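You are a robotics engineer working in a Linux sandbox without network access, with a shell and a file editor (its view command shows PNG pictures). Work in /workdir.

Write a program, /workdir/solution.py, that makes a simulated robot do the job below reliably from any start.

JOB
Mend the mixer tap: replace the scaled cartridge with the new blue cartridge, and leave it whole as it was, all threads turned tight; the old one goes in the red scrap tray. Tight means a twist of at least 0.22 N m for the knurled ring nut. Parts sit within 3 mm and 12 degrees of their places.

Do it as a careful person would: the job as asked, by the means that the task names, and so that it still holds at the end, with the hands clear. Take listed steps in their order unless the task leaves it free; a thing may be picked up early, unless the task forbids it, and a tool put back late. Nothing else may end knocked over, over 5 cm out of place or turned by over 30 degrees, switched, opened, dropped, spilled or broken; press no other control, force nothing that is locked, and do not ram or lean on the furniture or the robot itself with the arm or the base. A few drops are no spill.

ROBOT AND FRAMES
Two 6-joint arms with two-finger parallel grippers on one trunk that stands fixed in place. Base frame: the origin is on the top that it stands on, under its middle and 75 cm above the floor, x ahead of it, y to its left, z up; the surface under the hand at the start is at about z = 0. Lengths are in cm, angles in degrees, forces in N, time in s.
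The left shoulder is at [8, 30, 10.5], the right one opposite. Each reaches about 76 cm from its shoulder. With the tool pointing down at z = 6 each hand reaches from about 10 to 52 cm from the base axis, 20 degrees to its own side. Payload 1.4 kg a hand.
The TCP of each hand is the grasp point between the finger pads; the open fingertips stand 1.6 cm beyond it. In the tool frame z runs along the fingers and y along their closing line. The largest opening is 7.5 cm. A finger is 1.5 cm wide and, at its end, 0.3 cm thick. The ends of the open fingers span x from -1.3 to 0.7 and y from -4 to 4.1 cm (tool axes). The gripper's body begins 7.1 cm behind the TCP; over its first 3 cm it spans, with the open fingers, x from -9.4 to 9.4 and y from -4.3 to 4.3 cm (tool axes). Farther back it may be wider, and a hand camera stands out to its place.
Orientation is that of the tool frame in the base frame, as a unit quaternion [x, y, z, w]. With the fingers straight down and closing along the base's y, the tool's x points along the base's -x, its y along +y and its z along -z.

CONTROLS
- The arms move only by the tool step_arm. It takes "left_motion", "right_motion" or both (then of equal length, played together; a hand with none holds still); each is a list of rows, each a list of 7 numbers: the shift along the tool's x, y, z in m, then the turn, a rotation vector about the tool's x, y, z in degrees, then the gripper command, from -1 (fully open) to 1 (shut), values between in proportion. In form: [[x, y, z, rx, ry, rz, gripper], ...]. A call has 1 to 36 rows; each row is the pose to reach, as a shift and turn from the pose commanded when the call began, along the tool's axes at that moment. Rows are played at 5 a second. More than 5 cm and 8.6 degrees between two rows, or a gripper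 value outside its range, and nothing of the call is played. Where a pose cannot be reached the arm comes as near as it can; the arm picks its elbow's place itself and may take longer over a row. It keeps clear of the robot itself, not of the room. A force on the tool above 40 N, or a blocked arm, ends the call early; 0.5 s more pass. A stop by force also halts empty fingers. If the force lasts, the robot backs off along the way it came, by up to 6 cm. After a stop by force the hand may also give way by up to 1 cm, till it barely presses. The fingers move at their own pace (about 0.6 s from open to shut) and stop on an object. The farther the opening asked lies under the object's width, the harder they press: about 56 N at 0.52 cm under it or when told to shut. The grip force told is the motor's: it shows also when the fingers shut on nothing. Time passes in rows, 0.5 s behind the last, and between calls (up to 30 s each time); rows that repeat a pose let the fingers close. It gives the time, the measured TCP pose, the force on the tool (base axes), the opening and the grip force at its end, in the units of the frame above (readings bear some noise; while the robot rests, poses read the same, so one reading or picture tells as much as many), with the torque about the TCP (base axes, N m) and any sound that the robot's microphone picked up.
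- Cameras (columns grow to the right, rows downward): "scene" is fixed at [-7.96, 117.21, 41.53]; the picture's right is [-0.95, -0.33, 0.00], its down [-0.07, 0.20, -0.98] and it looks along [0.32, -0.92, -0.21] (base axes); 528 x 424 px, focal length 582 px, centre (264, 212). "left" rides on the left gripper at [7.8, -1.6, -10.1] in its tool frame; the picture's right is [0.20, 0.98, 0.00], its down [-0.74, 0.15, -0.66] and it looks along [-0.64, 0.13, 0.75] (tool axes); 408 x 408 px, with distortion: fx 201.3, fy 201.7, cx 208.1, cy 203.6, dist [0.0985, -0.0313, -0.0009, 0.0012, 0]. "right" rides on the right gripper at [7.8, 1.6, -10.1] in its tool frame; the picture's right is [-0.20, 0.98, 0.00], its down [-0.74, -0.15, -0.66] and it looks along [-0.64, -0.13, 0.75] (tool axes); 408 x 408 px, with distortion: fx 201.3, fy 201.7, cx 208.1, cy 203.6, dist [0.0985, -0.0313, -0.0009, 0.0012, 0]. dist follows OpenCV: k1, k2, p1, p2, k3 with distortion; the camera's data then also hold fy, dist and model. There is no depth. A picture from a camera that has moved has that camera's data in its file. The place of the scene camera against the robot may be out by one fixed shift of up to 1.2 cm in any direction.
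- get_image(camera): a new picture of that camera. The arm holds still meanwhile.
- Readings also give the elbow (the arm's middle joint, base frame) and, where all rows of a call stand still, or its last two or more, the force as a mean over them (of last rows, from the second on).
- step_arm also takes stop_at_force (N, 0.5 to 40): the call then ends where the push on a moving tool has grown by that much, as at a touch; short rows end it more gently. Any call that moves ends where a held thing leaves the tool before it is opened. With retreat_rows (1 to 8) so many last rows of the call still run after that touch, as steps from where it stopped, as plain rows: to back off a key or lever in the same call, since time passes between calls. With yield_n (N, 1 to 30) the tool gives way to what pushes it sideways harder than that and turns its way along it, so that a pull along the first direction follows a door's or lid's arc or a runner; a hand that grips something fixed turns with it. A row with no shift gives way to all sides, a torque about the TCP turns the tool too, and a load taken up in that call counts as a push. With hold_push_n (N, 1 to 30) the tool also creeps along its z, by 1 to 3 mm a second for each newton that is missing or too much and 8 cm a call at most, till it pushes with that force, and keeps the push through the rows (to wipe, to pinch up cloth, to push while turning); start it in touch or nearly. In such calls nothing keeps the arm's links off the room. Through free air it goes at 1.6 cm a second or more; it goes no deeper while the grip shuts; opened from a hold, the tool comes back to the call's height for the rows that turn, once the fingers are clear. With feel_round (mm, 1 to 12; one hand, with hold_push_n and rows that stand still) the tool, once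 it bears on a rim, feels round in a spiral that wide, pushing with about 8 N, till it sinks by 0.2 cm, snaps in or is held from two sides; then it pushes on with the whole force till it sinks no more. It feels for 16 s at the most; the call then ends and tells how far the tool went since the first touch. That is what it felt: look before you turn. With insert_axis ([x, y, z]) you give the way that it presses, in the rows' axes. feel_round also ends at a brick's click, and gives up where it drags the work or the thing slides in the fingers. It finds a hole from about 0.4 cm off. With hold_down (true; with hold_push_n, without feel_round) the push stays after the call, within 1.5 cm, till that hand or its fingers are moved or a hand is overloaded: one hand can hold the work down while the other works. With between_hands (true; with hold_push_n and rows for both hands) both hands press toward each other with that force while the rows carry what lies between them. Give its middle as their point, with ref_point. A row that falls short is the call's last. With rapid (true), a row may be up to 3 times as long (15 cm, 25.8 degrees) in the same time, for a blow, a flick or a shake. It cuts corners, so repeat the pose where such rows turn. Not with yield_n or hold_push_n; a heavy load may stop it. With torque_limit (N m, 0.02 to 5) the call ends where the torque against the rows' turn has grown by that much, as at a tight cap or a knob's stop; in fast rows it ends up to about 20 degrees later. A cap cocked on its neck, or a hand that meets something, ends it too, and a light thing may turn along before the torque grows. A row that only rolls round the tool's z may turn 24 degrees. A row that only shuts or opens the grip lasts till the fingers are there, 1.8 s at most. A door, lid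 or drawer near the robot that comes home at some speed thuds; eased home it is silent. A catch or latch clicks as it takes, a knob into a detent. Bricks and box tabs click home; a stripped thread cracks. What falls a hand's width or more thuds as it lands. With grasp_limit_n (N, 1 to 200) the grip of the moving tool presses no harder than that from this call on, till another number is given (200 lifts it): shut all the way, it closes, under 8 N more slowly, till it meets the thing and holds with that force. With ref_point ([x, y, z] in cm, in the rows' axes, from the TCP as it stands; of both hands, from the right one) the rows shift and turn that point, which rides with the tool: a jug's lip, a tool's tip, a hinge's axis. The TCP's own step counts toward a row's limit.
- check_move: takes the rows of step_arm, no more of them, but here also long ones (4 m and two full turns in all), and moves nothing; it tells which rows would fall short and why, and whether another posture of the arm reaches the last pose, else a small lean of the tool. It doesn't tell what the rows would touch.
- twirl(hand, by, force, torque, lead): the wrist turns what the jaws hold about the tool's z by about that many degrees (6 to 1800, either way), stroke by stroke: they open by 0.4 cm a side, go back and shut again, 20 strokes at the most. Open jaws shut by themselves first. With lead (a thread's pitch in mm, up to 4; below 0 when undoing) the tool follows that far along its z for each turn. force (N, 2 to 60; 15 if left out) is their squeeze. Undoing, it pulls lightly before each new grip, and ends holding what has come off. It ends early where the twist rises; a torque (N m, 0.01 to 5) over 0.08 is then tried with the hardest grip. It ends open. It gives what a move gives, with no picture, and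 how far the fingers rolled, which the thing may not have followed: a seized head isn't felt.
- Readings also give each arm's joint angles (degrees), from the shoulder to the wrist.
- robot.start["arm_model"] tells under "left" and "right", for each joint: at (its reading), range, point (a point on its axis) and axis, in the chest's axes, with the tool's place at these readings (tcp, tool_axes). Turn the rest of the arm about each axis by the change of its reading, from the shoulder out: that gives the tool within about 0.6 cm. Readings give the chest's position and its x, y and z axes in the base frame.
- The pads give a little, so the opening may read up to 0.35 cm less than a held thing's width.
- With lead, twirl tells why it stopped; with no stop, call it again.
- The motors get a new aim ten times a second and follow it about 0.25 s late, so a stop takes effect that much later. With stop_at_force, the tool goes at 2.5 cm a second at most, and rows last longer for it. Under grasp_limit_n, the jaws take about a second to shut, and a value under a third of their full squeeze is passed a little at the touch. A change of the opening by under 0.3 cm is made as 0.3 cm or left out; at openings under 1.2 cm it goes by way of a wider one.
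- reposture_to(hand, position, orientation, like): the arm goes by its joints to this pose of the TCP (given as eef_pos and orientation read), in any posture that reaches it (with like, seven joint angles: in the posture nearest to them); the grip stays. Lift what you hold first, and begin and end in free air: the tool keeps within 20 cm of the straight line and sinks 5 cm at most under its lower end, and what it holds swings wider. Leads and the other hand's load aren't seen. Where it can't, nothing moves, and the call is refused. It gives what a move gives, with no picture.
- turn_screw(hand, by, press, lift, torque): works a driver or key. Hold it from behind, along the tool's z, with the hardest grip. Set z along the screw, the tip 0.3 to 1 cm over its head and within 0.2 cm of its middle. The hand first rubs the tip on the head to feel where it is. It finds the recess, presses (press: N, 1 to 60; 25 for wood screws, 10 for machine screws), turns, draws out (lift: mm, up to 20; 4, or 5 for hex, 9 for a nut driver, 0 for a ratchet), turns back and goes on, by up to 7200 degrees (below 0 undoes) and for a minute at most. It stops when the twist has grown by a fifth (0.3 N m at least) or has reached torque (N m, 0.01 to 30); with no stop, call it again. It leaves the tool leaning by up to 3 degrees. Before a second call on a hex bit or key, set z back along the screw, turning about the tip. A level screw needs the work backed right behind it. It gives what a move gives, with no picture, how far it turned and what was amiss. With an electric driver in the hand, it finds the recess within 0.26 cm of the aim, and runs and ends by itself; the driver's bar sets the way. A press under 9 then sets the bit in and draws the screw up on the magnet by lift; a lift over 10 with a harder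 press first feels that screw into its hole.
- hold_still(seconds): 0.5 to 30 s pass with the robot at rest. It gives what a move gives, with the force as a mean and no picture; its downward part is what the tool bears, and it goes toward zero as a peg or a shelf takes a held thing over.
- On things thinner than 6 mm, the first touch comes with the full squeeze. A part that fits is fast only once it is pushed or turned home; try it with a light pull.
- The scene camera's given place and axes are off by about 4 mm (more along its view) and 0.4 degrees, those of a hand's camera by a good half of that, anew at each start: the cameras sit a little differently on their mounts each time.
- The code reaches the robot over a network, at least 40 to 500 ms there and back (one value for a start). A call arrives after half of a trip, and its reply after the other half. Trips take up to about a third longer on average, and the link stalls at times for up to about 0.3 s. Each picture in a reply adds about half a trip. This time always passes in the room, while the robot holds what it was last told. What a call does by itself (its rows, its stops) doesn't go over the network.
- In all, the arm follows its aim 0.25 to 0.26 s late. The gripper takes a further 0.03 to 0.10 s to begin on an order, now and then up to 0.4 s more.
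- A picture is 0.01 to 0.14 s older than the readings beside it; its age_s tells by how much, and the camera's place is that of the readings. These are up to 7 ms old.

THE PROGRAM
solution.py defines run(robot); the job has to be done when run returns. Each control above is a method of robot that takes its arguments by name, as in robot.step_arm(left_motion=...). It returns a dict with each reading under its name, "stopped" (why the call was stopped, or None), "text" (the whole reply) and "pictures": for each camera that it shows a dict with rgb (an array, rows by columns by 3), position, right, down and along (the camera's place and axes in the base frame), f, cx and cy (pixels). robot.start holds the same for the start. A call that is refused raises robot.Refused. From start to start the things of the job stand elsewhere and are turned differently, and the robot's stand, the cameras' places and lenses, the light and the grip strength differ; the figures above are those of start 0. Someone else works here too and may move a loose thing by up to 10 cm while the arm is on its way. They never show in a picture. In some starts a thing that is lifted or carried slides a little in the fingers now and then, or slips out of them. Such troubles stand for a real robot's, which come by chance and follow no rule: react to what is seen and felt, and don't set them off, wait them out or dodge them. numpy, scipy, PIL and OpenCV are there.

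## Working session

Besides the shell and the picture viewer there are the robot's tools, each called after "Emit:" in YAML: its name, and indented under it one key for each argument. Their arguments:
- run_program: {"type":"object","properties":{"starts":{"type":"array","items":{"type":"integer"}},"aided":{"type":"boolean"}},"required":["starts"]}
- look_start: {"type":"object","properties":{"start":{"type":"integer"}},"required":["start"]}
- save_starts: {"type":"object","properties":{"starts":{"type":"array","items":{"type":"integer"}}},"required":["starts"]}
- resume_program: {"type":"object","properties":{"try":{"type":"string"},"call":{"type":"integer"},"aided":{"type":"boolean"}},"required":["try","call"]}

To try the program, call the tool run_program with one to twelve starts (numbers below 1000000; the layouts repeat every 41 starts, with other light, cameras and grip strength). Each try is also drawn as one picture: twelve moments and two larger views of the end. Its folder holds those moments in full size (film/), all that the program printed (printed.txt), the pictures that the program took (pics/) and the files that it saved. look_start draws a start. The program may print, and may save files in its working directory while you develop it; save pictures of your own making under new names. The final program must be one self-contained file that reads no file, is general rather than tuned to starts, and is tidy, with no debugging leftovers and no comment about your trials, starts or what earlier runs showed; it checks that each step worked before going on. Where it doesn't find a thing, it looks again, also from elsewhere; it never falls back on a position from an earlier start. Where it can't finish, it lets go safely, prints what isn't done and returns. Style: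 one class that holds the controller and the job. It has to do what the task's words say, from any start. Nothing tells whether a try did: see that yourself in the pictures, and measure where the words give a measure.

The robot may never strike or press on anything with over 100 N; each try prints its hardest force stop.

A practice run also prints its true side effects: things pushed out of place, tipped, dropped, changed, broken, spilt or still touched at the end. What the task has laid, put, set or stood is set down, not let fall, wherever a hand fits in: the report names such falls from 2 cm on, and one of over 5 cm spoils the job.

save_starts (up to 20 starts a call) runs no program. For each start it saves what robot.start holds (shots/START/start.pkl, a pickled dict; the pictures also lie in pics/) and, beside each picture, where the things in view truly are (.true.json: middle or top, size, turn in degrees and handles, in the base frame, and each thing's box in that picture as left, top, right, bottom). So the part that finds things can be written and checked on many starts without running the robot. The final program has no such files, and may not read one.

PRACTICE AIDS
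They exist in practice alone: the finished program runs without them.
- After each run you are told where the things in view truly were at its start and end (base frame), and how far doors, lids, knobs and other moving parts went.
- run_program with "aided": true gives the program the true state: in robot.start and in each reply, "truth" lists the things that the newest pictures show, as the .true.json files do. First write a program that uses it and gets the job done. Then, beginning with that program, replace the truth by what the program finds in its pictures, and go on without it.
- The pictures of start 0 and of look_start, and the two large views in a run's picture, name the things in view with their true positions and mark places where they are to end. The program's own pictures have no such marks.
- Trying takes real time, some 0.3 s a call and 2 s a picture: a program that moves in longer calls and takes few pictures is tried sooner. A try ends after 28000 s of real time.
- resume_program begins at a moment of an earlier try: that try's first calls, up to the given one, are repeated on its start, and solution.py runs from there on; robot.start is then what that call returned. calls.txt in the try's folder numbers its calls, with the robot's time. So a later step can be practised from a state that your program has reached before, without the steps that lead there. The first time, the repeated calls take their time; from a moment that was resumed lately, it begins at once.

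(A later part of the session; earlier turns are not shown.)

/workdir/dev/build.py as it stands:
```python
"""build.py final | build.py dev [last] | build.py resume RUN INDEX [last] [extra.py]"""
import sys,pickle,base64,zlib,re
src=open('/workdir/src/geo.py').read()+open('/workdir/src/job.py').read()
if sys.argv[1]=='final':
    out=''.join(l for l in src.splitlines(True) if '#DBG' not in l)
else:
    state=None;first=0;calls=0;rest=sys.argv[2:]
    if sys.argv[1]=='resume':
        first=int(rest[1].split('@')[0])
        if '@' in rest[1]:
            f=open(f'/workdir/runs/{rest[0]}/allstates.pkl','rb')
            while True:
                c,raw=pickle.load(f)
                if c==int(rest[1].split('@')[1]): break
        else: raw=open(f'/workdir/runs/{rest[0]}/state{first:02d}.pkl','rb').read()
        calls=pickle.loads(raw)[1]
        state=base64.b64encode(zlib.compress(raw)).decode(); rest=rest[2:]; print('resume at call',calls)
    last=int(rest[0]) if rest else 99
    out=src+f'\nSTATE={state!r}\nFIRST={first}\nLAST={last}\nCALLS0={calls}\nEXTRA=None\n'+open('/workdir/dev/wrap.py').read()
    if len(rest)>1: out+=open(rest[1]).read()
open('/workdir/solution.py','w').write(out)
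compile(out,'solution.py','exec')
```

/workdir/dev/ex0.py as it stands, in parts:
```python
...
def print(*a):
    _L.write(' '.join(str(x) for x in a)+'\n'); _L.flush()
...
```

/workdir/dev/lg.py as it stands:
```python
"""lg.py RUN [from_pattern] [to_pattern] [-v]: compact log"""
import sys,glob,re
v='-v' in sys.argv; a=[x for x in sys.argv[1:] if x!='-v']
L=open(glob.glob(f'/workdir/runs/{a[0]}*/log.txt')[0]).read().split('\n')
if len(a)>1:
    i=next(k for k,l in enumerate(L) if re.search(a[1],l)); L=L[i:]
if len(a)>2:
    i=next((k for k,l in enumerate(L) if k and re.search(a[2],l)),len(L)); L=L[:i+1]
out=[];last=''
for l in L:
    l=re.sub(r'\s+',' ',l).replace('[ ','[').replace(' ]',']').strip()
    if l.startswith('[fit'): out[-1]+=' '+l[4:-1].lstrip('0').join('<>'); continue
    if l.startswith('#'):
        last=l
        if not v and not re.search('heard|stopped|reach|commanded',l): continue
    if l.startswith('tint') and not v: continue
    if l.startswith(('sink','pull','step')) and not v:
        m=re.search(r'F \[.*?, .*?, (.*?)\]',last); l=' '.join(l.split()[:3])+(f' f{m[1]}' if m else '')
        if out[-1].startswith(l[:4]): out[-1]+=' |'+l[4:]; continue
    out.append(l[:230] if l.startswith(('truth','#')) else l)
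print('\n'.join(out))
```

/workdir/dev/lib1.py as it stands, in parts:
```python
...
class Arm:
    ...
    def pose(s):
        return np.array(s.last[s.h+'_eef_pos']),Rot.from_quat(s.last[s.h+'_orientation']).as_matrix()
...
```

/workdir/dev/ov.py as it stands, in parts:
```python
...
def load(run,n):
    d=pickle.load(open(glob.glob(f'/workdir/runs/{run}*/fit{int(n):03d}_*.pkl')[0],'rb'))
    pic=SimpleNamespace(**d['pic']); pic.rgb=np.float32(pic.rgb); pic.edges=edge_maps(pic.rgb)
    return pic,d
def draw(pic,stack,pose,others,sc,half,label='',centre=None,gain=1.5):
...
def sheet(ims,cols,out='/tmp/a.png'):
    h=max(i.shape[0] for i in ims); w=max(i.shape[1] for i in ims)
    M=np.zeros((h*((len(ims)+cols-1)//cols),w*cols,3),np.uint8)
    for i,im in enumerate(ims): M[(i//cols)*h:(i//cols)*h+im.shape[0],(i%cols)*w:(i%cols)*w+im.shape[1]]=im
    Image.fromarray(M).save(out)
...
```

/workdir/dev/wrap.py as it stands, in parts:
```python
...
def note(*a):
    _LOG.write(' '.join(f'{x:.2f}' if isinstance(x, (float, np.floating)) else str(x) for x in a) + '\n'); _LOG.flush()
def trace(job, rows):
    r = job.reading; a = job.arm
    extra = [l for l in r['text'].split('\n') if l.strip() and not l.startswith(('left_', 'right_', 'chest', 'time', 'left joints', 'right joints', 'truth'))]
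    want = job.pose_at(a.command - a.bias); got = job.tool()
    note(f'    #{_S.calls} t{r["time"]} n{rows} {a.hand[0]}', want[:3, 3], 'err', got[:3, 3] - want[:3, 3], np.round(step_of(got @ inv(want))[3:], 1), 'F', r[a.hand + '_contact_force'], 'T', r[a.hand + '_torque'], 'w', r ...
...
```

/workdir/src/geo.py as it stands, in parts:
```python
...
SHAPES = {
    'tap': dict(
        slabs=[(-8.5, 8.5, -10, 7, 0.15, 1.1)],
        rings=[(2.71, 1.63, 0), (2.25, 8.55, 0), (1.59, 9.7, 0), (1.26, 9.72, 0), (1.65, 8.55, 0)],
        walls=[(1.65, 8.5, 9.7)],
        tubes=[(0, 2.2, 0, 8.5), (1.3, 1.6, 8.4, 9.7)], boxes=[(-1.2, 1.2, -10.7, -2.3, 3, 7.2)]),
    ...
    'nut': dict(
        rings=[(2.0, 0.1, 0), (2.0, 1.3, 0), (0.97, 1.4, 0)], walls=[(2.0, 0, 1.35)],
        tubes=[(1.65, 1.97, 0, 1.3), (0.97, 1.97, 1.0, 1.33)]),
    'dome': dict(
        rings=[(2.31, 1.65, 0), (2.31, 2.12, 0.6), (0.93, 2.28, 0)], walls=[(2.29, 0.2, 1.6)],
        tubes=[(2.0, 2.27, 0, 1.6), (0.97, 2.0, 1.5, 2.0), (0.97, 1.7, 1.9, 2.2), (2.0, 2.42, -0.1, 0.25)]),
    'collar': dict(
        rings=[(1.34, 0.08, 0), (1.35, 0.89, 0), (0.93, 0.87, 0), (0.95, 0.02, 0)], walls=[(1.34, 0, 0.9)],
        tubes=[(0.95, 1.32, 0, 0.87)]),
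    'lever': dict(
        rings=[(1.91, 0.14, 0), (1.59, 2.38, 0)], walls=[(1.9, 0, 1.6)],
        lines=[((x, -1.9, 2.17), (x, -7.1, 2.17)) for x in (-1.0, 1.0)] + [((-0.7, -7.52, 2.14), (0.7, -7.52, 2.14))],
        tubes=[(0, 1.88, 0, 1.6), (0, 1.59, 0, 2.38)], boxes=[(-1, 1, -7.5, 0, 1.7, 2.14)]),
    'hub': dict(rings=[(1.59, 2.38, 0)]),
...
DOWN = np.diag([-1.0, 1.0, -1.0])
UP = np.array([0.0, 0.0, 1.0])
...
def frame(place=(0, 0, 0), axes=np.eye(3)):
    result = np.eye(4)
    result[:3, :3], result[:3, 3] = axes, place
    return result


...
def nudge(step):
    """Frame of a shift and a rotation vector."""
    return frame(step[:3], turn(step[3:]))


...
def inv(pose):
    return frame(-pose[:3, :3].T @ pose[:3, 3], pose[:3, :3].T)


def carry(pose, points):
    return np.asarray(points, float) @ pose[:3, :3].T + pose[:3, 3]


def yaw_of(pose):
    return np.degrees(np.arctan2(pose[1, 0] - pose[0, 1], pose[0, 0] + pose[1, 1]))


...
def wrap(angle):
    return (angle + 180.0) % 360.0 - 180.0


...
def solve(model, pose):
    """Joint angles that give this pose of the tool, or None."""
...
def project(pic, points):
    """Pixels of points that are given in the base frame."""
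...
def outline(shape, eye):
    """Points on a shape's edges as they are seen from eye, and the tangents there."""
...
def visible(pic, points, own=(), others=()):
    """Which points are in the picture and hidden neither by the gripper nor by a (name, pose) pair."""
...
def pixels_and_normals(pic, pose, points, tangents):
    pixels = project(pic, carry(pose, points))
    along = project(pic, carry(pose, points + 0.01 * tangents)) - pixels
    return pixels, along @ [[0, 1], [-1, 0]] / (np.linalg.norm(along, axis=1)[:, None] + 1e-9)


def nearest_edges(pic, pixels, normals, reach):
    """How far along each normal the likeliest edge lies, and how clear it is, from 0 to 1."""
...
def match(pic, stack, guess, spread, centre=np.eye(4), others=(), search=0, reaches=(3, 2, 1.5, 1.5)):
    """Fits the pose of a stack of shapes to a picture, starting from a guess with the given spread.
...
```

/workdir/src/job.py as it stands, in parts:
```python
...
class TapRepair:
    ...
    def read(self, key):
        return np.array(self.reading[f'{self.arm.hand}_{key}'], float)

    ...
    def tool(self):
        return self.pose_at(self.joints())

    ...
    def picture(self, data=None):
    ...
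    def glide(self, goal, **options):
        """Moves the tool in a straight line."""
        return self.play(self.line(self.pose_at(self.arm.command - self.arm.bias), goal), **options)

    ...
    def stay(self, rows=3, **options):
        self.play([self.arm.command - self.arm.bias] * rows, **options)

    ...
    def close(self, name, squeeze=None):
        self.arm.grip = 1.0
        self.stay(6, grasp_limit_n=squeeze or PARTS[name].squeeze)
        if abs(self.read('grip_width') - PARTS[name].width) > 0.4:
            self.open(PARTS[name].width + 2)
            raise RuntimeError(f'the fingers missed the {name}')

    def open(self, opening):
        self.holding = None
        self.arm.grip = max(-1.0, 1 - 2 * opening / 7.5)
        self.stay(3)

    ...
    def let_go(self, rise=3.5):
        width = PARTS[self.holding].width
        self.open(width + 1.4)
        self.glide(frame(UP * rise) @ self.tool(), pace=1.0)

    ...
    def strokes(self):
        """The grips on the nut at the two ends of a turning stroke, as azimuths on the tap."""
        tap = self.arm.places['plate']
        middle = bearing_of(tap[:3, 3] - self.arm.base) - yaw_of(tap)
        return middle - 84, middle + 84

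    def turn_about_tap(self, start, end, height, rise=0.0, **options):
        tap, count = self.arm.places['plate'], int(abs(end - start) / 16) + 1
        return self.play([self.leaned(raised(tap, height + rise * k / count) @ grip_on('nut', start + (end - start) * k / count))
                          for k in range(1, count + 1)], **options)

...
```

View /tmp/a.png

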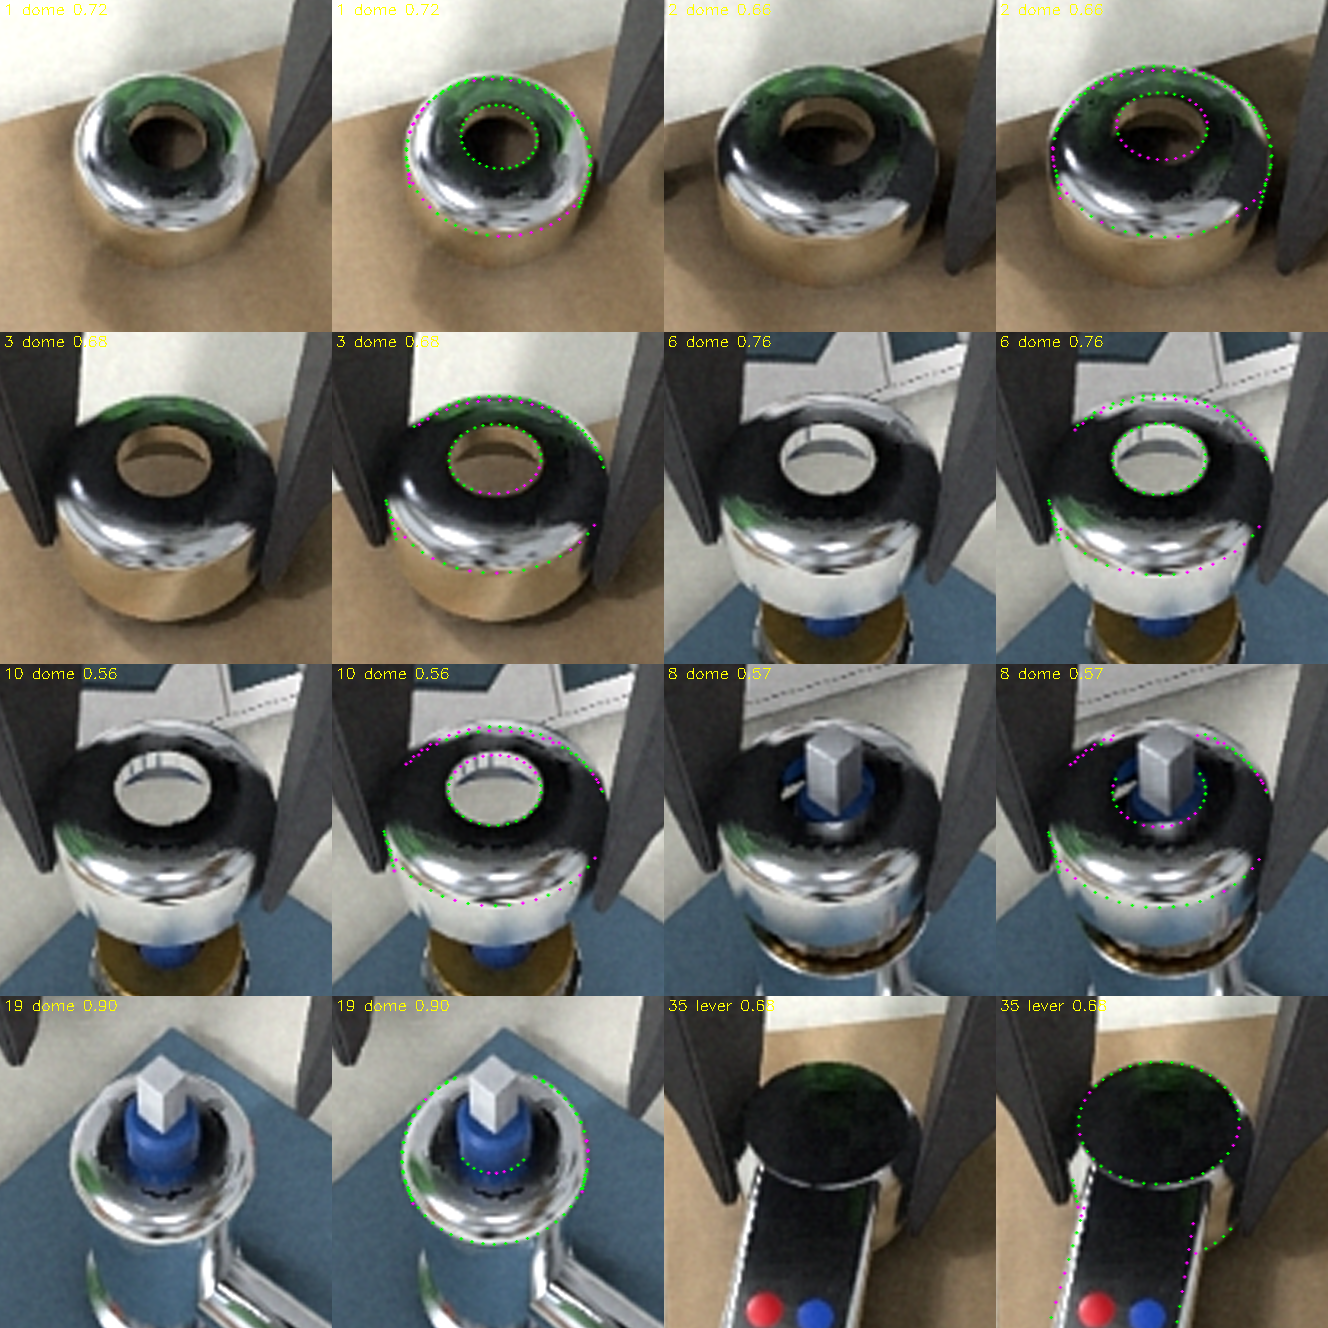

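```bash
cd /workdir && cat > dev/dims.py <<'E'
"""dims.py NAME runs... : joint fit of a part's dimensions over logged pictures"""
import sys,glob,pickle,numpy as np,copy
sys.path.insert(0,'/workdir/dev'); sys.path.insert(0,'/workdir/src')
from ov import *
import geo
np.set_printoptions(suppress=True,precision=2,linewidth=200)
name=sys.argv[1]
M={'dome':(dict(R=2.3,Rb=2.3,h1=1.6,top=2.2,rnd=0.6,rh=0.93,hh=2.22),['R'],lambda p:dict(rings=[(p['Rb'],0.0,0),(p['R'],p['h1'],0),(p['R'],p['top'],p['rnd']),(p['rh'],p['hh'],0)],walls=[(p['R'],0,1.6)])),
 'nut':(dict(R=2.0,Rt=2.0,top=1.3,rh=0.97,hh=1.4,Rb=2.0),['R'],lambda p:dict(rings=[(p['Rb'],0.1,0),(p['Rt'],p['top'],0),(p['rh'],p['hh'],0)],walls=[(p['R'],0,1.35)])),
 'collar':(dict(R=1.34,Rt=1.35,top=0.89,rh=0.93,hh=0.87,rb=0.95,hb=0.02,Rb=1.34),['R'],lambda p:dict(rings=[(p['Rb'],0.08,0),(p['Rt'],p['top'],0),(p['rh'],p['hh'],0),(p['rb'],p['hb'],0)],walls=[(p['R'],0,0.9)])),
 'lever':(dict(R=1.9,Rb=1.91,hb=0.14,rt=1.59,top=2.38,w=1.0,hw=2.17,end=7.52),['R','top'],lambda p:dict(rings=[(p['Rb'],p['hb'],0),(p['rt'],p['top'],0)],walls=[(p['R'],0,1.6)],lines=[((x,-1.9,p['hw']),(x,-7.1,p['hw'])) for x in(-p['w'],p['w'])]+[((-0.7,-p['end'],p['hw']),(0.7,-p['end'],p['hw']))]))}
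p0,fixed,make=M[name]; base=copy.deepcopy(SHAPES[name])
D=[]
for run in sys.argv[2:]:
    for f in sorted(glob.glob(f'runs/{run}*/fit*_{name[:3]}.pkl')):
        n=int(f.split('fit')[-1][:3]); pic,d=load(run,n)
        if list(d['stack'])==[name] and d['fit']['support']>0.5: D.append([pic,d['fit']['pose'],d['others'],f'{run}.{n}',d['holding']])
print(len(D),'pictures')
p=dict(p0); keys=[k for k in p if k not in fixed]
for it in range(5):
    SHAPES[name]={**base,**make(p)}; A=np.eye(len(keys))/0.1**2; b=-A@np.array([p[k]-p0[k] for k in keys]); sup=[]
    for e in D:
        pic,guess,others=e[:3]
        fit=match(pic,{name:0.},guess,(.3,.3,.2,1.5,1.5,4),frame(UP),others,reaches=(4,3,2,1.5) if it<2 else (2,1.5,1.5)); pose=fit.pose; sup.append(fit.support); e[1]=pose if it<3 else guess
        eye=carry(inv(pose),pic.pose[:3,3]); pts,tan=outline(SHAPES[name],eye); keep=visible(pic,carry(pose,pts),[(name,pose)],others)
        px,nm=pixels_and_normals(pic,pose,pts,tan); g,c=nearest_edges(pic,px,nm,2.5 if it<3 else 1.5)
        J=[((project(pic,carry(pose@nudge(s),pts))-px)*nm).sum(1)/0.01 for s in 0.01*np.eye(6)]
        for k in keys:
            q=dict(p); q[k]+=1e-5; o=outline({**base,**make(q)},eye)[0]
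            J.append(((project(pic,carry(pose,o))-px)*nm).sum(1)/1e-5 if len(o)==len(pts) else 0*g)
        J=np.array(J).T; w=keep*c/(1+(g/0.8)**2)**2/(6*0.3**2)
        H=J.T*w@J; r=J.T*w@g; H[:6,:6]+=np.diag(np.array([.3,.3,.2,1,1,4.])**-2); S=H[6:,:6]@np.linalg.inv(H[:6,:6])
        A+=H[6:,6:]-S@H[:6,6:]; b+=r[6:]-S@r[:6]
    print(it,'support',np.mean(sup).round(3),np.min(sup).round(2),{k:round(float(v),2) for k,v in p.items()})
    for k,d in zip(keys,np.linalg.solve(A,b)): p[k]+=d
sheet([draw(e[0],{name:0.},e[1],e[2],2.2,50,e[3]) for e in D[::max(1,len(D)//24)][:24]],6)
E
python3 dev/dims.py nut 010 012 013 014; python3 dev/dims.py collar 010 015;python3 dev/dims.py lever 010 015; python3 dev/dims.py dome 010 015
```

```text
35 pictures
0 support 0.841 0.74 {'R': 2.0, 'Rt': 2.0, 'top': 1.3, 'rh': 0.97, 'hh': 1.4, 'Rb': 2.0}
1 support 0.849 0.72 {'R': 2.0, 'Rt': 2.0, 'top': 1.3, 'rh': 0.96, 'hh': 1.38, 'Rb': 2.01}
2 support 0.851 0.72 {'R': 2.0, 'Rt': 1.99, 'top': 1.29, 'rh': 0.95, 'hh': 1.38, 'Rb': 2.01}
3 support 0.852 0.73 {'R': 2.0, 'Rt': 1.99, 'top': 1.29, 'rh': 0.95, 'hh': 1.38, 'Rb': 2.01}
4 support 0.854 0.72 {'R': 2.0, 'Rt': 1.99, 'top': 1.29, 'rh': 0.95, 'hh': 1.38, 'Rb': 2.01}
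11 pictures
0 support 0.904 0.86 {'R': 1.34, 'Rt': 1.35, 'top': 0.89, 'rh': 0.93, 'hh': 0.87, 'rb': 0.95, 'hb': 0.02, 'Rb': 1.34}
1 support 0.923 0.85 {'R': 1.34, 'Rt': 1.35, 'top': 0.91, 'rh': 0.92, 'hh': 0.89, 'rb': 0.91, 'hb': 0.11, 'Rb': 1.35}
2 support 0.934 0.88 {'R': 1.34, 'Rt': 1.35, 'top': 0.92, 'rh': 0.91, 'hh': 0.88, 'rb': 0.9, 'hb': 0.14, 'Rb': 1.35}
3 support 0.937 0.88 {'R': 1.34, 'Rt': 1.35, 'top': 0.93, 'rh': 0.91, 'hh': 0.88, 'rb': 0.9, 'hb': 0.15, 'Rb': 1.35}
4 support 0.932 0.87 {'R': 1.34, 'Rt': 1.35, 'top': 0.93, 'rh': 0.91, 'hh': 0.88, 'rb': 0.89, 'hb': 0.16, 'Rb': 1.35}
10 pictures
0 support 0.764 0.71 {'R': 1.9, 'Rb': 1.91, 'hb': 0.14, 'rt': 1.59, 'top': 2.38, 'w': 1.0, 'hw': 2.17, 'end': 7.52}
1 support 0.772 0.73 {'R': 1.9, 'Rb': 1.91, 'hb': 0.12, 'rt': 1.6, 'top': 2.38, 'w': 1.0, 'hw': 2.12, 'end': 7.51}
2 support 0.771 0.73 {'R': 1.9, 'Rb': 1.9, 'hb': 0.11, 'rt': 1.6, 'top': 2.38, 'w': 0.99, 'hw': 2.1, 'end': 7.5}
3 support 0.774 0.73 {'R': 1.9, 'Rb': 1.9, 'hb': 0.1, 'rt': 1.6, 'top': 2.38, 'w': 0.99, 'hw': 2.09, 'end': 7.5}
4 support 0.775 0.74 {'R': 1.9, 'Rb': 1.9, 'hb': 0.1, 'rt': 1.6, 'top': 2.38, 'w': 0.99, 'hw': 2.09, 'end': 7.5}
14 pictures
0 support 0.719 0.62 {'R': 2.3, 'Rb': 2.3, 'h1': 1.6, 'top': 2.2, 'rnd': 0.6, 'rh': 0.93, 'hh': 2.22}
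1 support 0.755 0.68 {'R': 2.3, 'Rb': 2.3, 'h1': 1.62, 'top': 2.2, 'rnd': 0.62, 'rh': 0.94, 'hh': 2.23}
2 support 0.768 0.7 {'R': 2.3, 'Rb': 2.3, 'h1': 1.62, 'top': 2.2, 'rnd': 0.65, 'rh': 0.94, 'hh': 2.22}
3 support 0.764 0.66 {'R': 2.3, 'Rb': 2.3, 'h1': 1.63, 'top': 2.19, 'rnd': 0.66, 'rh': 0.95, 'hh': 2.21}
4 support 0.767 0.66 {'R': 2.3, 'Rb': 2.3, 'h1': 1.64, 'top': 2.19, 'rnd': 0.65, 'rh': 0.95, 'hh': 2.21}
```

View /tmp/a.png

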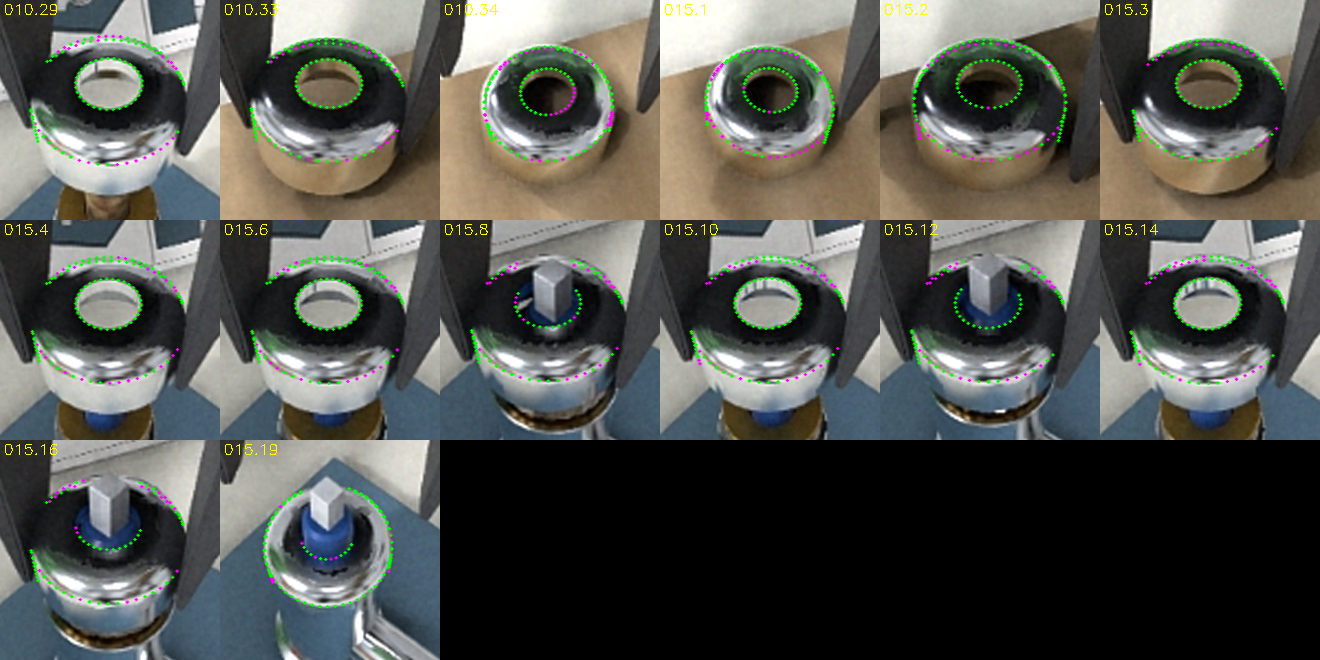

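```bash
cd /workdir && python3 - <<'E'
s=open('src/geo.py').read()
a=s.index("    'dome': dict("); b=s.index("    'collar': dict(")
s=s[:a]+'''    'dome': dict(
        rings=[(2.3, 0.0, 0), (2.3, 2.2, 0.65), (0.95, 2.21, 0)], walls=[(2.3, 0, 1.6)],
        tubes=[(2.05, 2.29, 0, 1.6), (0.97, 2.1, 1.5, 2.0), (0.97, 1.7, 1.9, 2.18)]),
'''+s[b:]
s=s.replace("rings=[(2.0, 0.1, 0), (2.0, 1.3, 0), (0.97, 1.4, 0)]","rings=[(2.0, 0.1, 0), (1.99, 1.29, 0), (0.95, 1.38, 0)]")
s=s.replace("rings=[(1.34, 0.08, 0), (1.35, 0.89, 0), (0.93, 0.87, 0), (0.95, 0.02, 0)]","rings=[(1.35, 0.06, 0), (1.35, 0.9, 0), (0.92, 0.87, 0), (0.91, 0.1, 0)]")
s=s.replace("rings=[(1.91, 0.14, 0), (1.59, 2.38, 0)]","rings=[(1.9, 0.1, 0), (1.6, 2.38, 0)]").replace("((x, -1.9, 2.17), (x, -7.1, 2.17))","((x, -1.9, 2.1), (x, -7.1, 2.1))").replace("((-0.7, -7.52, 2.14), (0.7, -7.52, 2.14))","((-0.7, -7.5, 2.1), (0.7, -7.5, 2.1))").replace("boxes=[(-1, 1, -7.5, 0, 1.7, 2.14)]","boxes=[(-1, 1, -7.5, 0, 1.7, 2.08)]")
open('src/geo.py','w').write(s)
s=open('dev/dims.py').read()
s=s.replace("(p['R'],p['h1'],0),(p['R'],p['top'],p['rnd'])","(p['R'],p['top'],p['rnd'])").replace("h1=1.6,","")
open('dev/dims.py','w').write(s)
E
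python3 dev/dims.py dome 010 015
```

```text
14 pictures
0 support 0.804 0.7 {'R': 2.3, 'Rb': 2.3, 'top': 2.2, 'rnd': 0.6, 'rh': 0.93, 'hh': 2.22}
1 support 0.842 0.74 {'R': 2.3, 'Rb': 2.29, 'top': 2.21, 'rnd': 0.59, 'rh': 0.94, 'hh': 2.27}
2 support 0.847 0.73 {'R': 2.3, 'Rb': 2.29, 'top': 2.21, 'rnd': 0.59, 'rh': 0.95, 'hh': 2.29}
3 support 0.853 0.69 {'R': 2.3, 'Rb': 2.29, 'top': 2.21, 'rnd': 0.59, 'rh': 0.95, 'hh': 2.31}
4 support 0.857 0.7 {'R': 2.3, 'Rb': 2.29, 'top': 2.21, 'rnd': 0.58, 'rh': 0.95, 'hh': 2.31}
```

View /tmp/a.png

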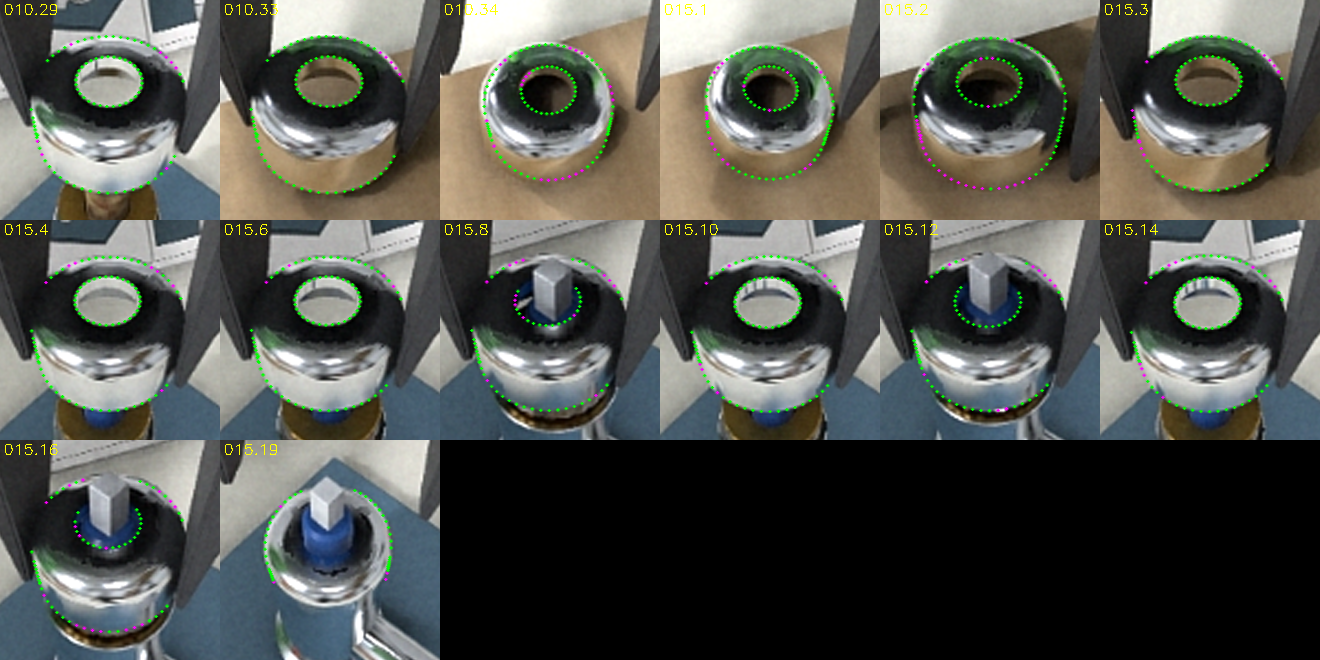

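```bash
cd /workdir && sed -i 's/rings=\[(2.3, 0.0, 0), (2.3, 2.2, 0.65), (0.95, 2.21, 0)\]/rings=[(2.29, 0.0, 0), (2.3, 2.21, 0.58), (0.95, 2.3, 0)]/' src/geo.py && cat > dev/x1.py <<'E'

def EXTRA(job):
    self=job
    low, high = self.strokes(); tap = self.arm.places['plate']; height=self.fitted['nut']
    self.close('nut',200)
    for k in range(14):
        now=high-113-2.5*k
        self.turn_about_tap(now,now-2.5,height-0.05)
        note('  step', now-2.5-high, wrap(yaw_of((inv(tap) @ self.tool())[:3, :3] @ DOWN) - high), self.read('torque')[2])
        if k%2==1: self.picture()
    self.glide(self.tool())
    self.let_go(6)
    self.picture()
    for k in range(2):
        self.reading=self.robot.reposture_to(hand='left',position=self.reading['left_eef_pos'],orientation=self.reading['left_orientation'],like=self.reading['left_joint angles'])
        note(self.reading['text'][:900]); trace(self,0)
        self.stay()
        self.glide(frame([0,0,1])@self.tool())
E
python3 dev/build.py resume 014_start0 7@396 7 dev/x1.py
```

```text
resume at call 396
```

Emit:
resume_program:
  try: "014_start0"
  call: 396
  aided: true

```text
start 0: the program ran to its end; ended at 767 s after 32 calls; force stops 0; side effects: none; picture: runs/016_start0/film.png
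truly, at the start (base frame, cm): mixer tap middle [30.4, 15.0, 4.9], turned -64.0 degrees; blue cartridge middle [36.5, 39.3, 4.5], turned -102.0 degrees; red collar ring middle [32.0, 15.8, 11.2], turned -64.0 degrees; dome cover middle [32.0, 15.8, 9.6], turned -64.0 degrees; mixer lever middle [29.5, 14.6, 13.2], turned -64.0 degrees; red scrap tray top [30.2, -8.5, 0.4], turned -78.0 degrees; mixer tap leaflet middle [56.8, 15.6, 13.3], turned -91.0 degrees; spare parts board middle [31.1, 46.5, 0.6], turned -102.0 degrees; red scrap tray middle [30.2, -8.5, 1.1], turned -78.0 degrees
truly, at the end (base frame, cm): mixer tap middle [30.5, 15.0, 4.9], turned -64.0 degrees; blue cartridge middle [31.8, 15.7, 10.1], turned -66.0 degrees; red collar ring middle [23.2, 40.6, 1.6], turned 3.0 degrees; knurled ring nut middle [32.0, 15.8, 9.5], turned -3.0 degrees; dome cover middle [31.1, 54.3, 2.2], turned 4.0 degrees; mixer lever middle [21.4, 49.4, 2.3], turned -37.0 degrees; scaled cartridge middle [29.8, -7.1, 3.8], turned -47.0 degrees; red scrap tray top [30.2, -8.5, 0.4], turned -78.0 degrees; mixer tap leaflet middle [56.8, 15.6, 13.3], turned -91.0 degrees; red scrap tray middle [30.2, -8.5, 1.1], turned -78.0 degrees; spare parts board middle [31.1, 46.5, 0.6], turned -102.0 degrees
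```

```bash
cd /workdir && python3 dev/lg.py 016 -v | cut -c1-220
```

```text
#397 t730.6 n7 l [30.85 15.71 10.62] err [-0.07 -0.5 -0.04] [-0.9 -0.1 5.5] F [0.8, -4.2, 1.6] T [0.18, -0.44, 0.77] w 3.77 55.10
#398 t731.9 n2 l [30.85 15.71 10.62] err [-0.1 -0.57 -0.06] [-1.1 -0.1 6.7] F [4.9, -4.0, 4.7] T [0.01, 0.19, 1.01] w 3.77 55.60
step -115.50 -108.85 1.01
#399 t733.1 n2 l [30.86 15.71 10.62] err [-0.14 -0.56 -0.07] [-1.3 -0.4 7.] F [-3.4, 0.2, 0.2] T [-0.12, 0.03, 1.08] w 3.77 55.20
step -118.00 -110.95 1.08
truth mixer.tap [30.4, 15.0, 4.9] y-64 t0; blue.cart [31.8, 15.7, 10.1] y-66 t0; colla.ring [23.2, 40.6, 1.6] y3 t0; ring.nut [32.0, 15.8, 9.5] y2 t0; dome.cove [31.1, 54.3, 2.2] y4 t0; mixer.leve [21.4, 49.4, 2.3] y-37 
#401 t734.9 n2 l [30.86 15.72 10.62] err [-0.16 -0.59 -0.04] [-1.2 -0.4 7.3] F [3.9, -3.7, 6.1] T [-0.06, 0.21, 1.17] w 3.77 55.90
step -120.50 -113.22 1.17
#402 t736.1 n2 l [30.86 15.72 10.62] err [-0.15 -0.59 -0.02] [-1.3 -0.5 8.] F [3.2, -5.7, 3.1] T [0.1, -0.05, 1.2] w 3.81 56.10
step -123.00 -114.97 1.20
truth ring.nut [32.0, 15.8, 9.5] y0 t0
#404 t737.9 n2 l [30.87 15.72 10.62] err [-0.14 -0.64 -0.02] [-1.7 -0.6 8.2] F [3.9, -5.8, 6.3] T [0.07, 0.11, 1.18] w 3.81 56.40
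step -125.50 -117.28 1.18
#405 t739.1 n2 l [30.87 15.72 10.62] err [-0.14 -0.7 -0.04] [-1.7 -0.4 7.4] F [3.4, -5.7, 6.1] T [0.11, 0.1, 1.1] w 3.85 55.50
step -128.00 -120.59 1.10
truth ring.nut [32.0, 15.8, 9.5] y-1 t0
#407 t740.8 n2 l [30.88 15.72 10.62] err [-0.12 -0.73 -0.02] [-1.8 -0.3 7.] F [3.4, -5.8, 4.6] T [0.15, -0.1, 0.99] w 3.85 55.70
step -130.50 -123.45 0.99
#408 t742.1 n2 l [30.88 15.72 10.62] err [-0.07 -0.78 -0.01] [-2.1 -0.4 5.5] F [1.4, -6.1, 5.7] T [0.13, -0.13, 0.66] w 3.85 55.90
step -133.00 -127.46 0.66
truth ring.nut [32.0, 15.8, 9.5] y-2 t0
#410 t743.8 n2 l [30.89 15.72 10.62] err [-0.15 -0.94 -0.02] [-2.6 0.1 3.1] F [-2.7, -2.2, -0.7] T [0.04, -0.35, 0.4] w 3.77 53.60
step -135.50 -132.40 0.40
#411 t745.0 n2 l [30.89 15.72 10.62] err [-0.16 -0.98 -0.02] [-2.5 -0. 3.6] F [0.9, -7.0, 3.9] T [0.13, -0.13, 0.46] w 3.74 52.10
step -138.00 -134.36 0.46
truth mixer.tap [30.5, 15.0, 4.9] y-64 t0
#413 t746.7 n2 l [30.89 15.72 10.62] err [-0.21 -1.03 -0.02] [-2.9 -0.1 4.1] F [0.6, -7.8, 7.1] T [0.17, -0.05, 0.57] w 3.70 51.20
step -140.50 -136.38 0.57
#414 t747.9 n2 l [30.9 15.72 10.62] err [-0.25 -1.06 -0.03] [-2.9 0.1 4.8] F [0.3, -7.5, 6.4] T [0.09, -0.12, 0.65] w 3.70 50.10
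step -143.00 -138.16 0.65
#416 t749.7 n2 l [30.9 15.72 10.62] err [-0.29 -1.09 -0.03] [-3.4 0.1 5.1] F [0.5, -8.5, 7.5] T [0.2, -0.01, 0.77] w 3.70 50.60
step -145.50 -140.42 0.77
#417 t750.9 n2 l [30.91 15.72 10.62] err [-0.29 -1.19 -0.02] [-3.4 0.4 5.6] F [-5.4, -5.2, 1.5] T [0.12, -0.3, 0.81] w 3.70 49.90
step -148.00 -142.44 0.81
truth ring.nut [32.0, 15.8, 9.5] y-3 t0
#419 t753.2 n2 l [30.61 14.53 10.6] err [0.11 -0.26 0.03] [-0.8 -0.6 1.7] F [-2.3, -1.9, 0.0] T [0.04, -0.05, 0.31] w 3.55 54.00
#420 t755.1 n4 l [30.61 14.53 10.6] err [0.15 -0.12 0.03] [-0.3 -0.6 0.6] F [-0.7, 0.4, -0.2] T [-0.05, 0.02, 0.04] w 5.25 0.10
#421 t758.1 n11 l [30.76 14.41 16.63] err [0.27 -0.1 0.03] [-0.5 -0.6 0.1] F [-3.9, 2.6, -3.5] T [-0.05, 0.0, 0.01] w 5.25 0.00
time: 759.6
left_eef_pos: [32.38, 13.5, 16.71]
left_orientation: [0.713, 0.698, -0.014, 0.061]
left_contact_force: [0.0, 0.2, -1.4]
left_torque: [-0.02, 0.03, 0.02]
left_grip_width: 5.25
left_gripper_force: 0.0
left_joint angles: [37.2, 8.6, 0.0, 85.1, 79.6, 87.5, -53.8]
left_elbow: [10.68, 26.4, 36.6]
right_eef_pos: [24.03, -29.9, 23.89]
right_orientation: [0.005, 0.981, -0.003, 0.194]
right_contact_force: [1.1, 0.9, 1.8]
right_torque: [0.01, -0.04, -0.06]
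right_grip_width: 7.51
right_gripper_force: 0.0
right_joint angles: [0.7, -23.6, 0.0, 96.1, 85.2, 90.6, 1.0]
right_elbow: [-2.6, -30.09, 34.7]
chest position: [0.01, 0.01, 10.5]
chest axes: [[1.0, 0.0, 0.0], [0.0, 1.0, 0.0], [0.0, 0.0, 1.0]]
#423 t759.6 n0 l [30.76 14.41 16.63] err [0.26 -0.11 0.04] [-0.7 -0.6 0.1] F [0.0, 0.2, -1.4] T [-0.02, 0.03, 0.02] w 5.25 0.00
#424 t761.3 n4 l [30.76 14.41 16.63] err [0.25 -0.11 0.04] [-0.7 -0.6 0.1] F [-1.4, 0.3, 0.5] T [0.0, 0.02, 0.0] w 5.25 0.00
#425 t762.5 n2 l [31.01 14.3 17.67] err [0.33 -0.19 -0.04] [-0.6 -0.9 0.] F [-4.1, 3.5, -3.6] T [-0.04, -0.06, 0.0] w 5.25 0.00
time: 763.6
left_eef_pos: [32.67, 13.32, 17.71]
left_orientation: [0.713, 0.698, -0.012, 0.07]
left_contact_force: [-1.2, 0.5, -0.9]
left_torque: [-0.03, 0.0, 0.01]
left_grip_width: 5.25
left_gripper_force: 0.0
left_joint angles: [37.2, 8.8, 0.0, 82.6, 80.9, 87.5, -53.8]
left_elbow: [10.8, 26.41, 36.6]
right_eef_pos: [24.03, -29.9, 23.89]
right_orientation: [0.005, 0.981, -0.003, 0.194]
right_contact_force: [1.2, 1.0, 1.2]
right_torque: [-0.02, -0.06, -0.06]
right_grip_width: 7.51
right_gripper_force: 0.1
right_joint angles: [0.7, -23.6, 0.0, 96.1, 85.2, 90.6, 1.0]
right_elbow: [-2.6, -30.09, 34.7]
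chest position: [0.01, 0.01, 10.5]
chest axes: [[1.0, 0.0, 0.0], [0.0, 1.0, 0.0], [0.0, 0.0, 1.0]]
#426 t763.6 n0 l [31.01 14.3 17.67] err [0.3 -0.18 -0.03] [-0.6 -0.9 0.] F [-1.2, 0.5, -0.9] T [-0.03, 0.0, 0.01] w 5.25 0.00
#427 t765.2 n4 l [31.01 14.3 17.67] err [0.3 -0.18 -0.03] [-0.6 -0.9 0.] F [-0.8, 0.6, -0.1] T [-0.03, -0.01, 0.0] w 5.25 0.10
#428 t766.4 n2 l [31.31 14.12 18.64] err [0.4 -0.24 -0.07] [-0.7 -1. 0.1] F [-3.3, 0.6, -3.4] T [-0.08, -0.03, -0.04] w 5.25 0.10
END call 428 cpu 1.05
```

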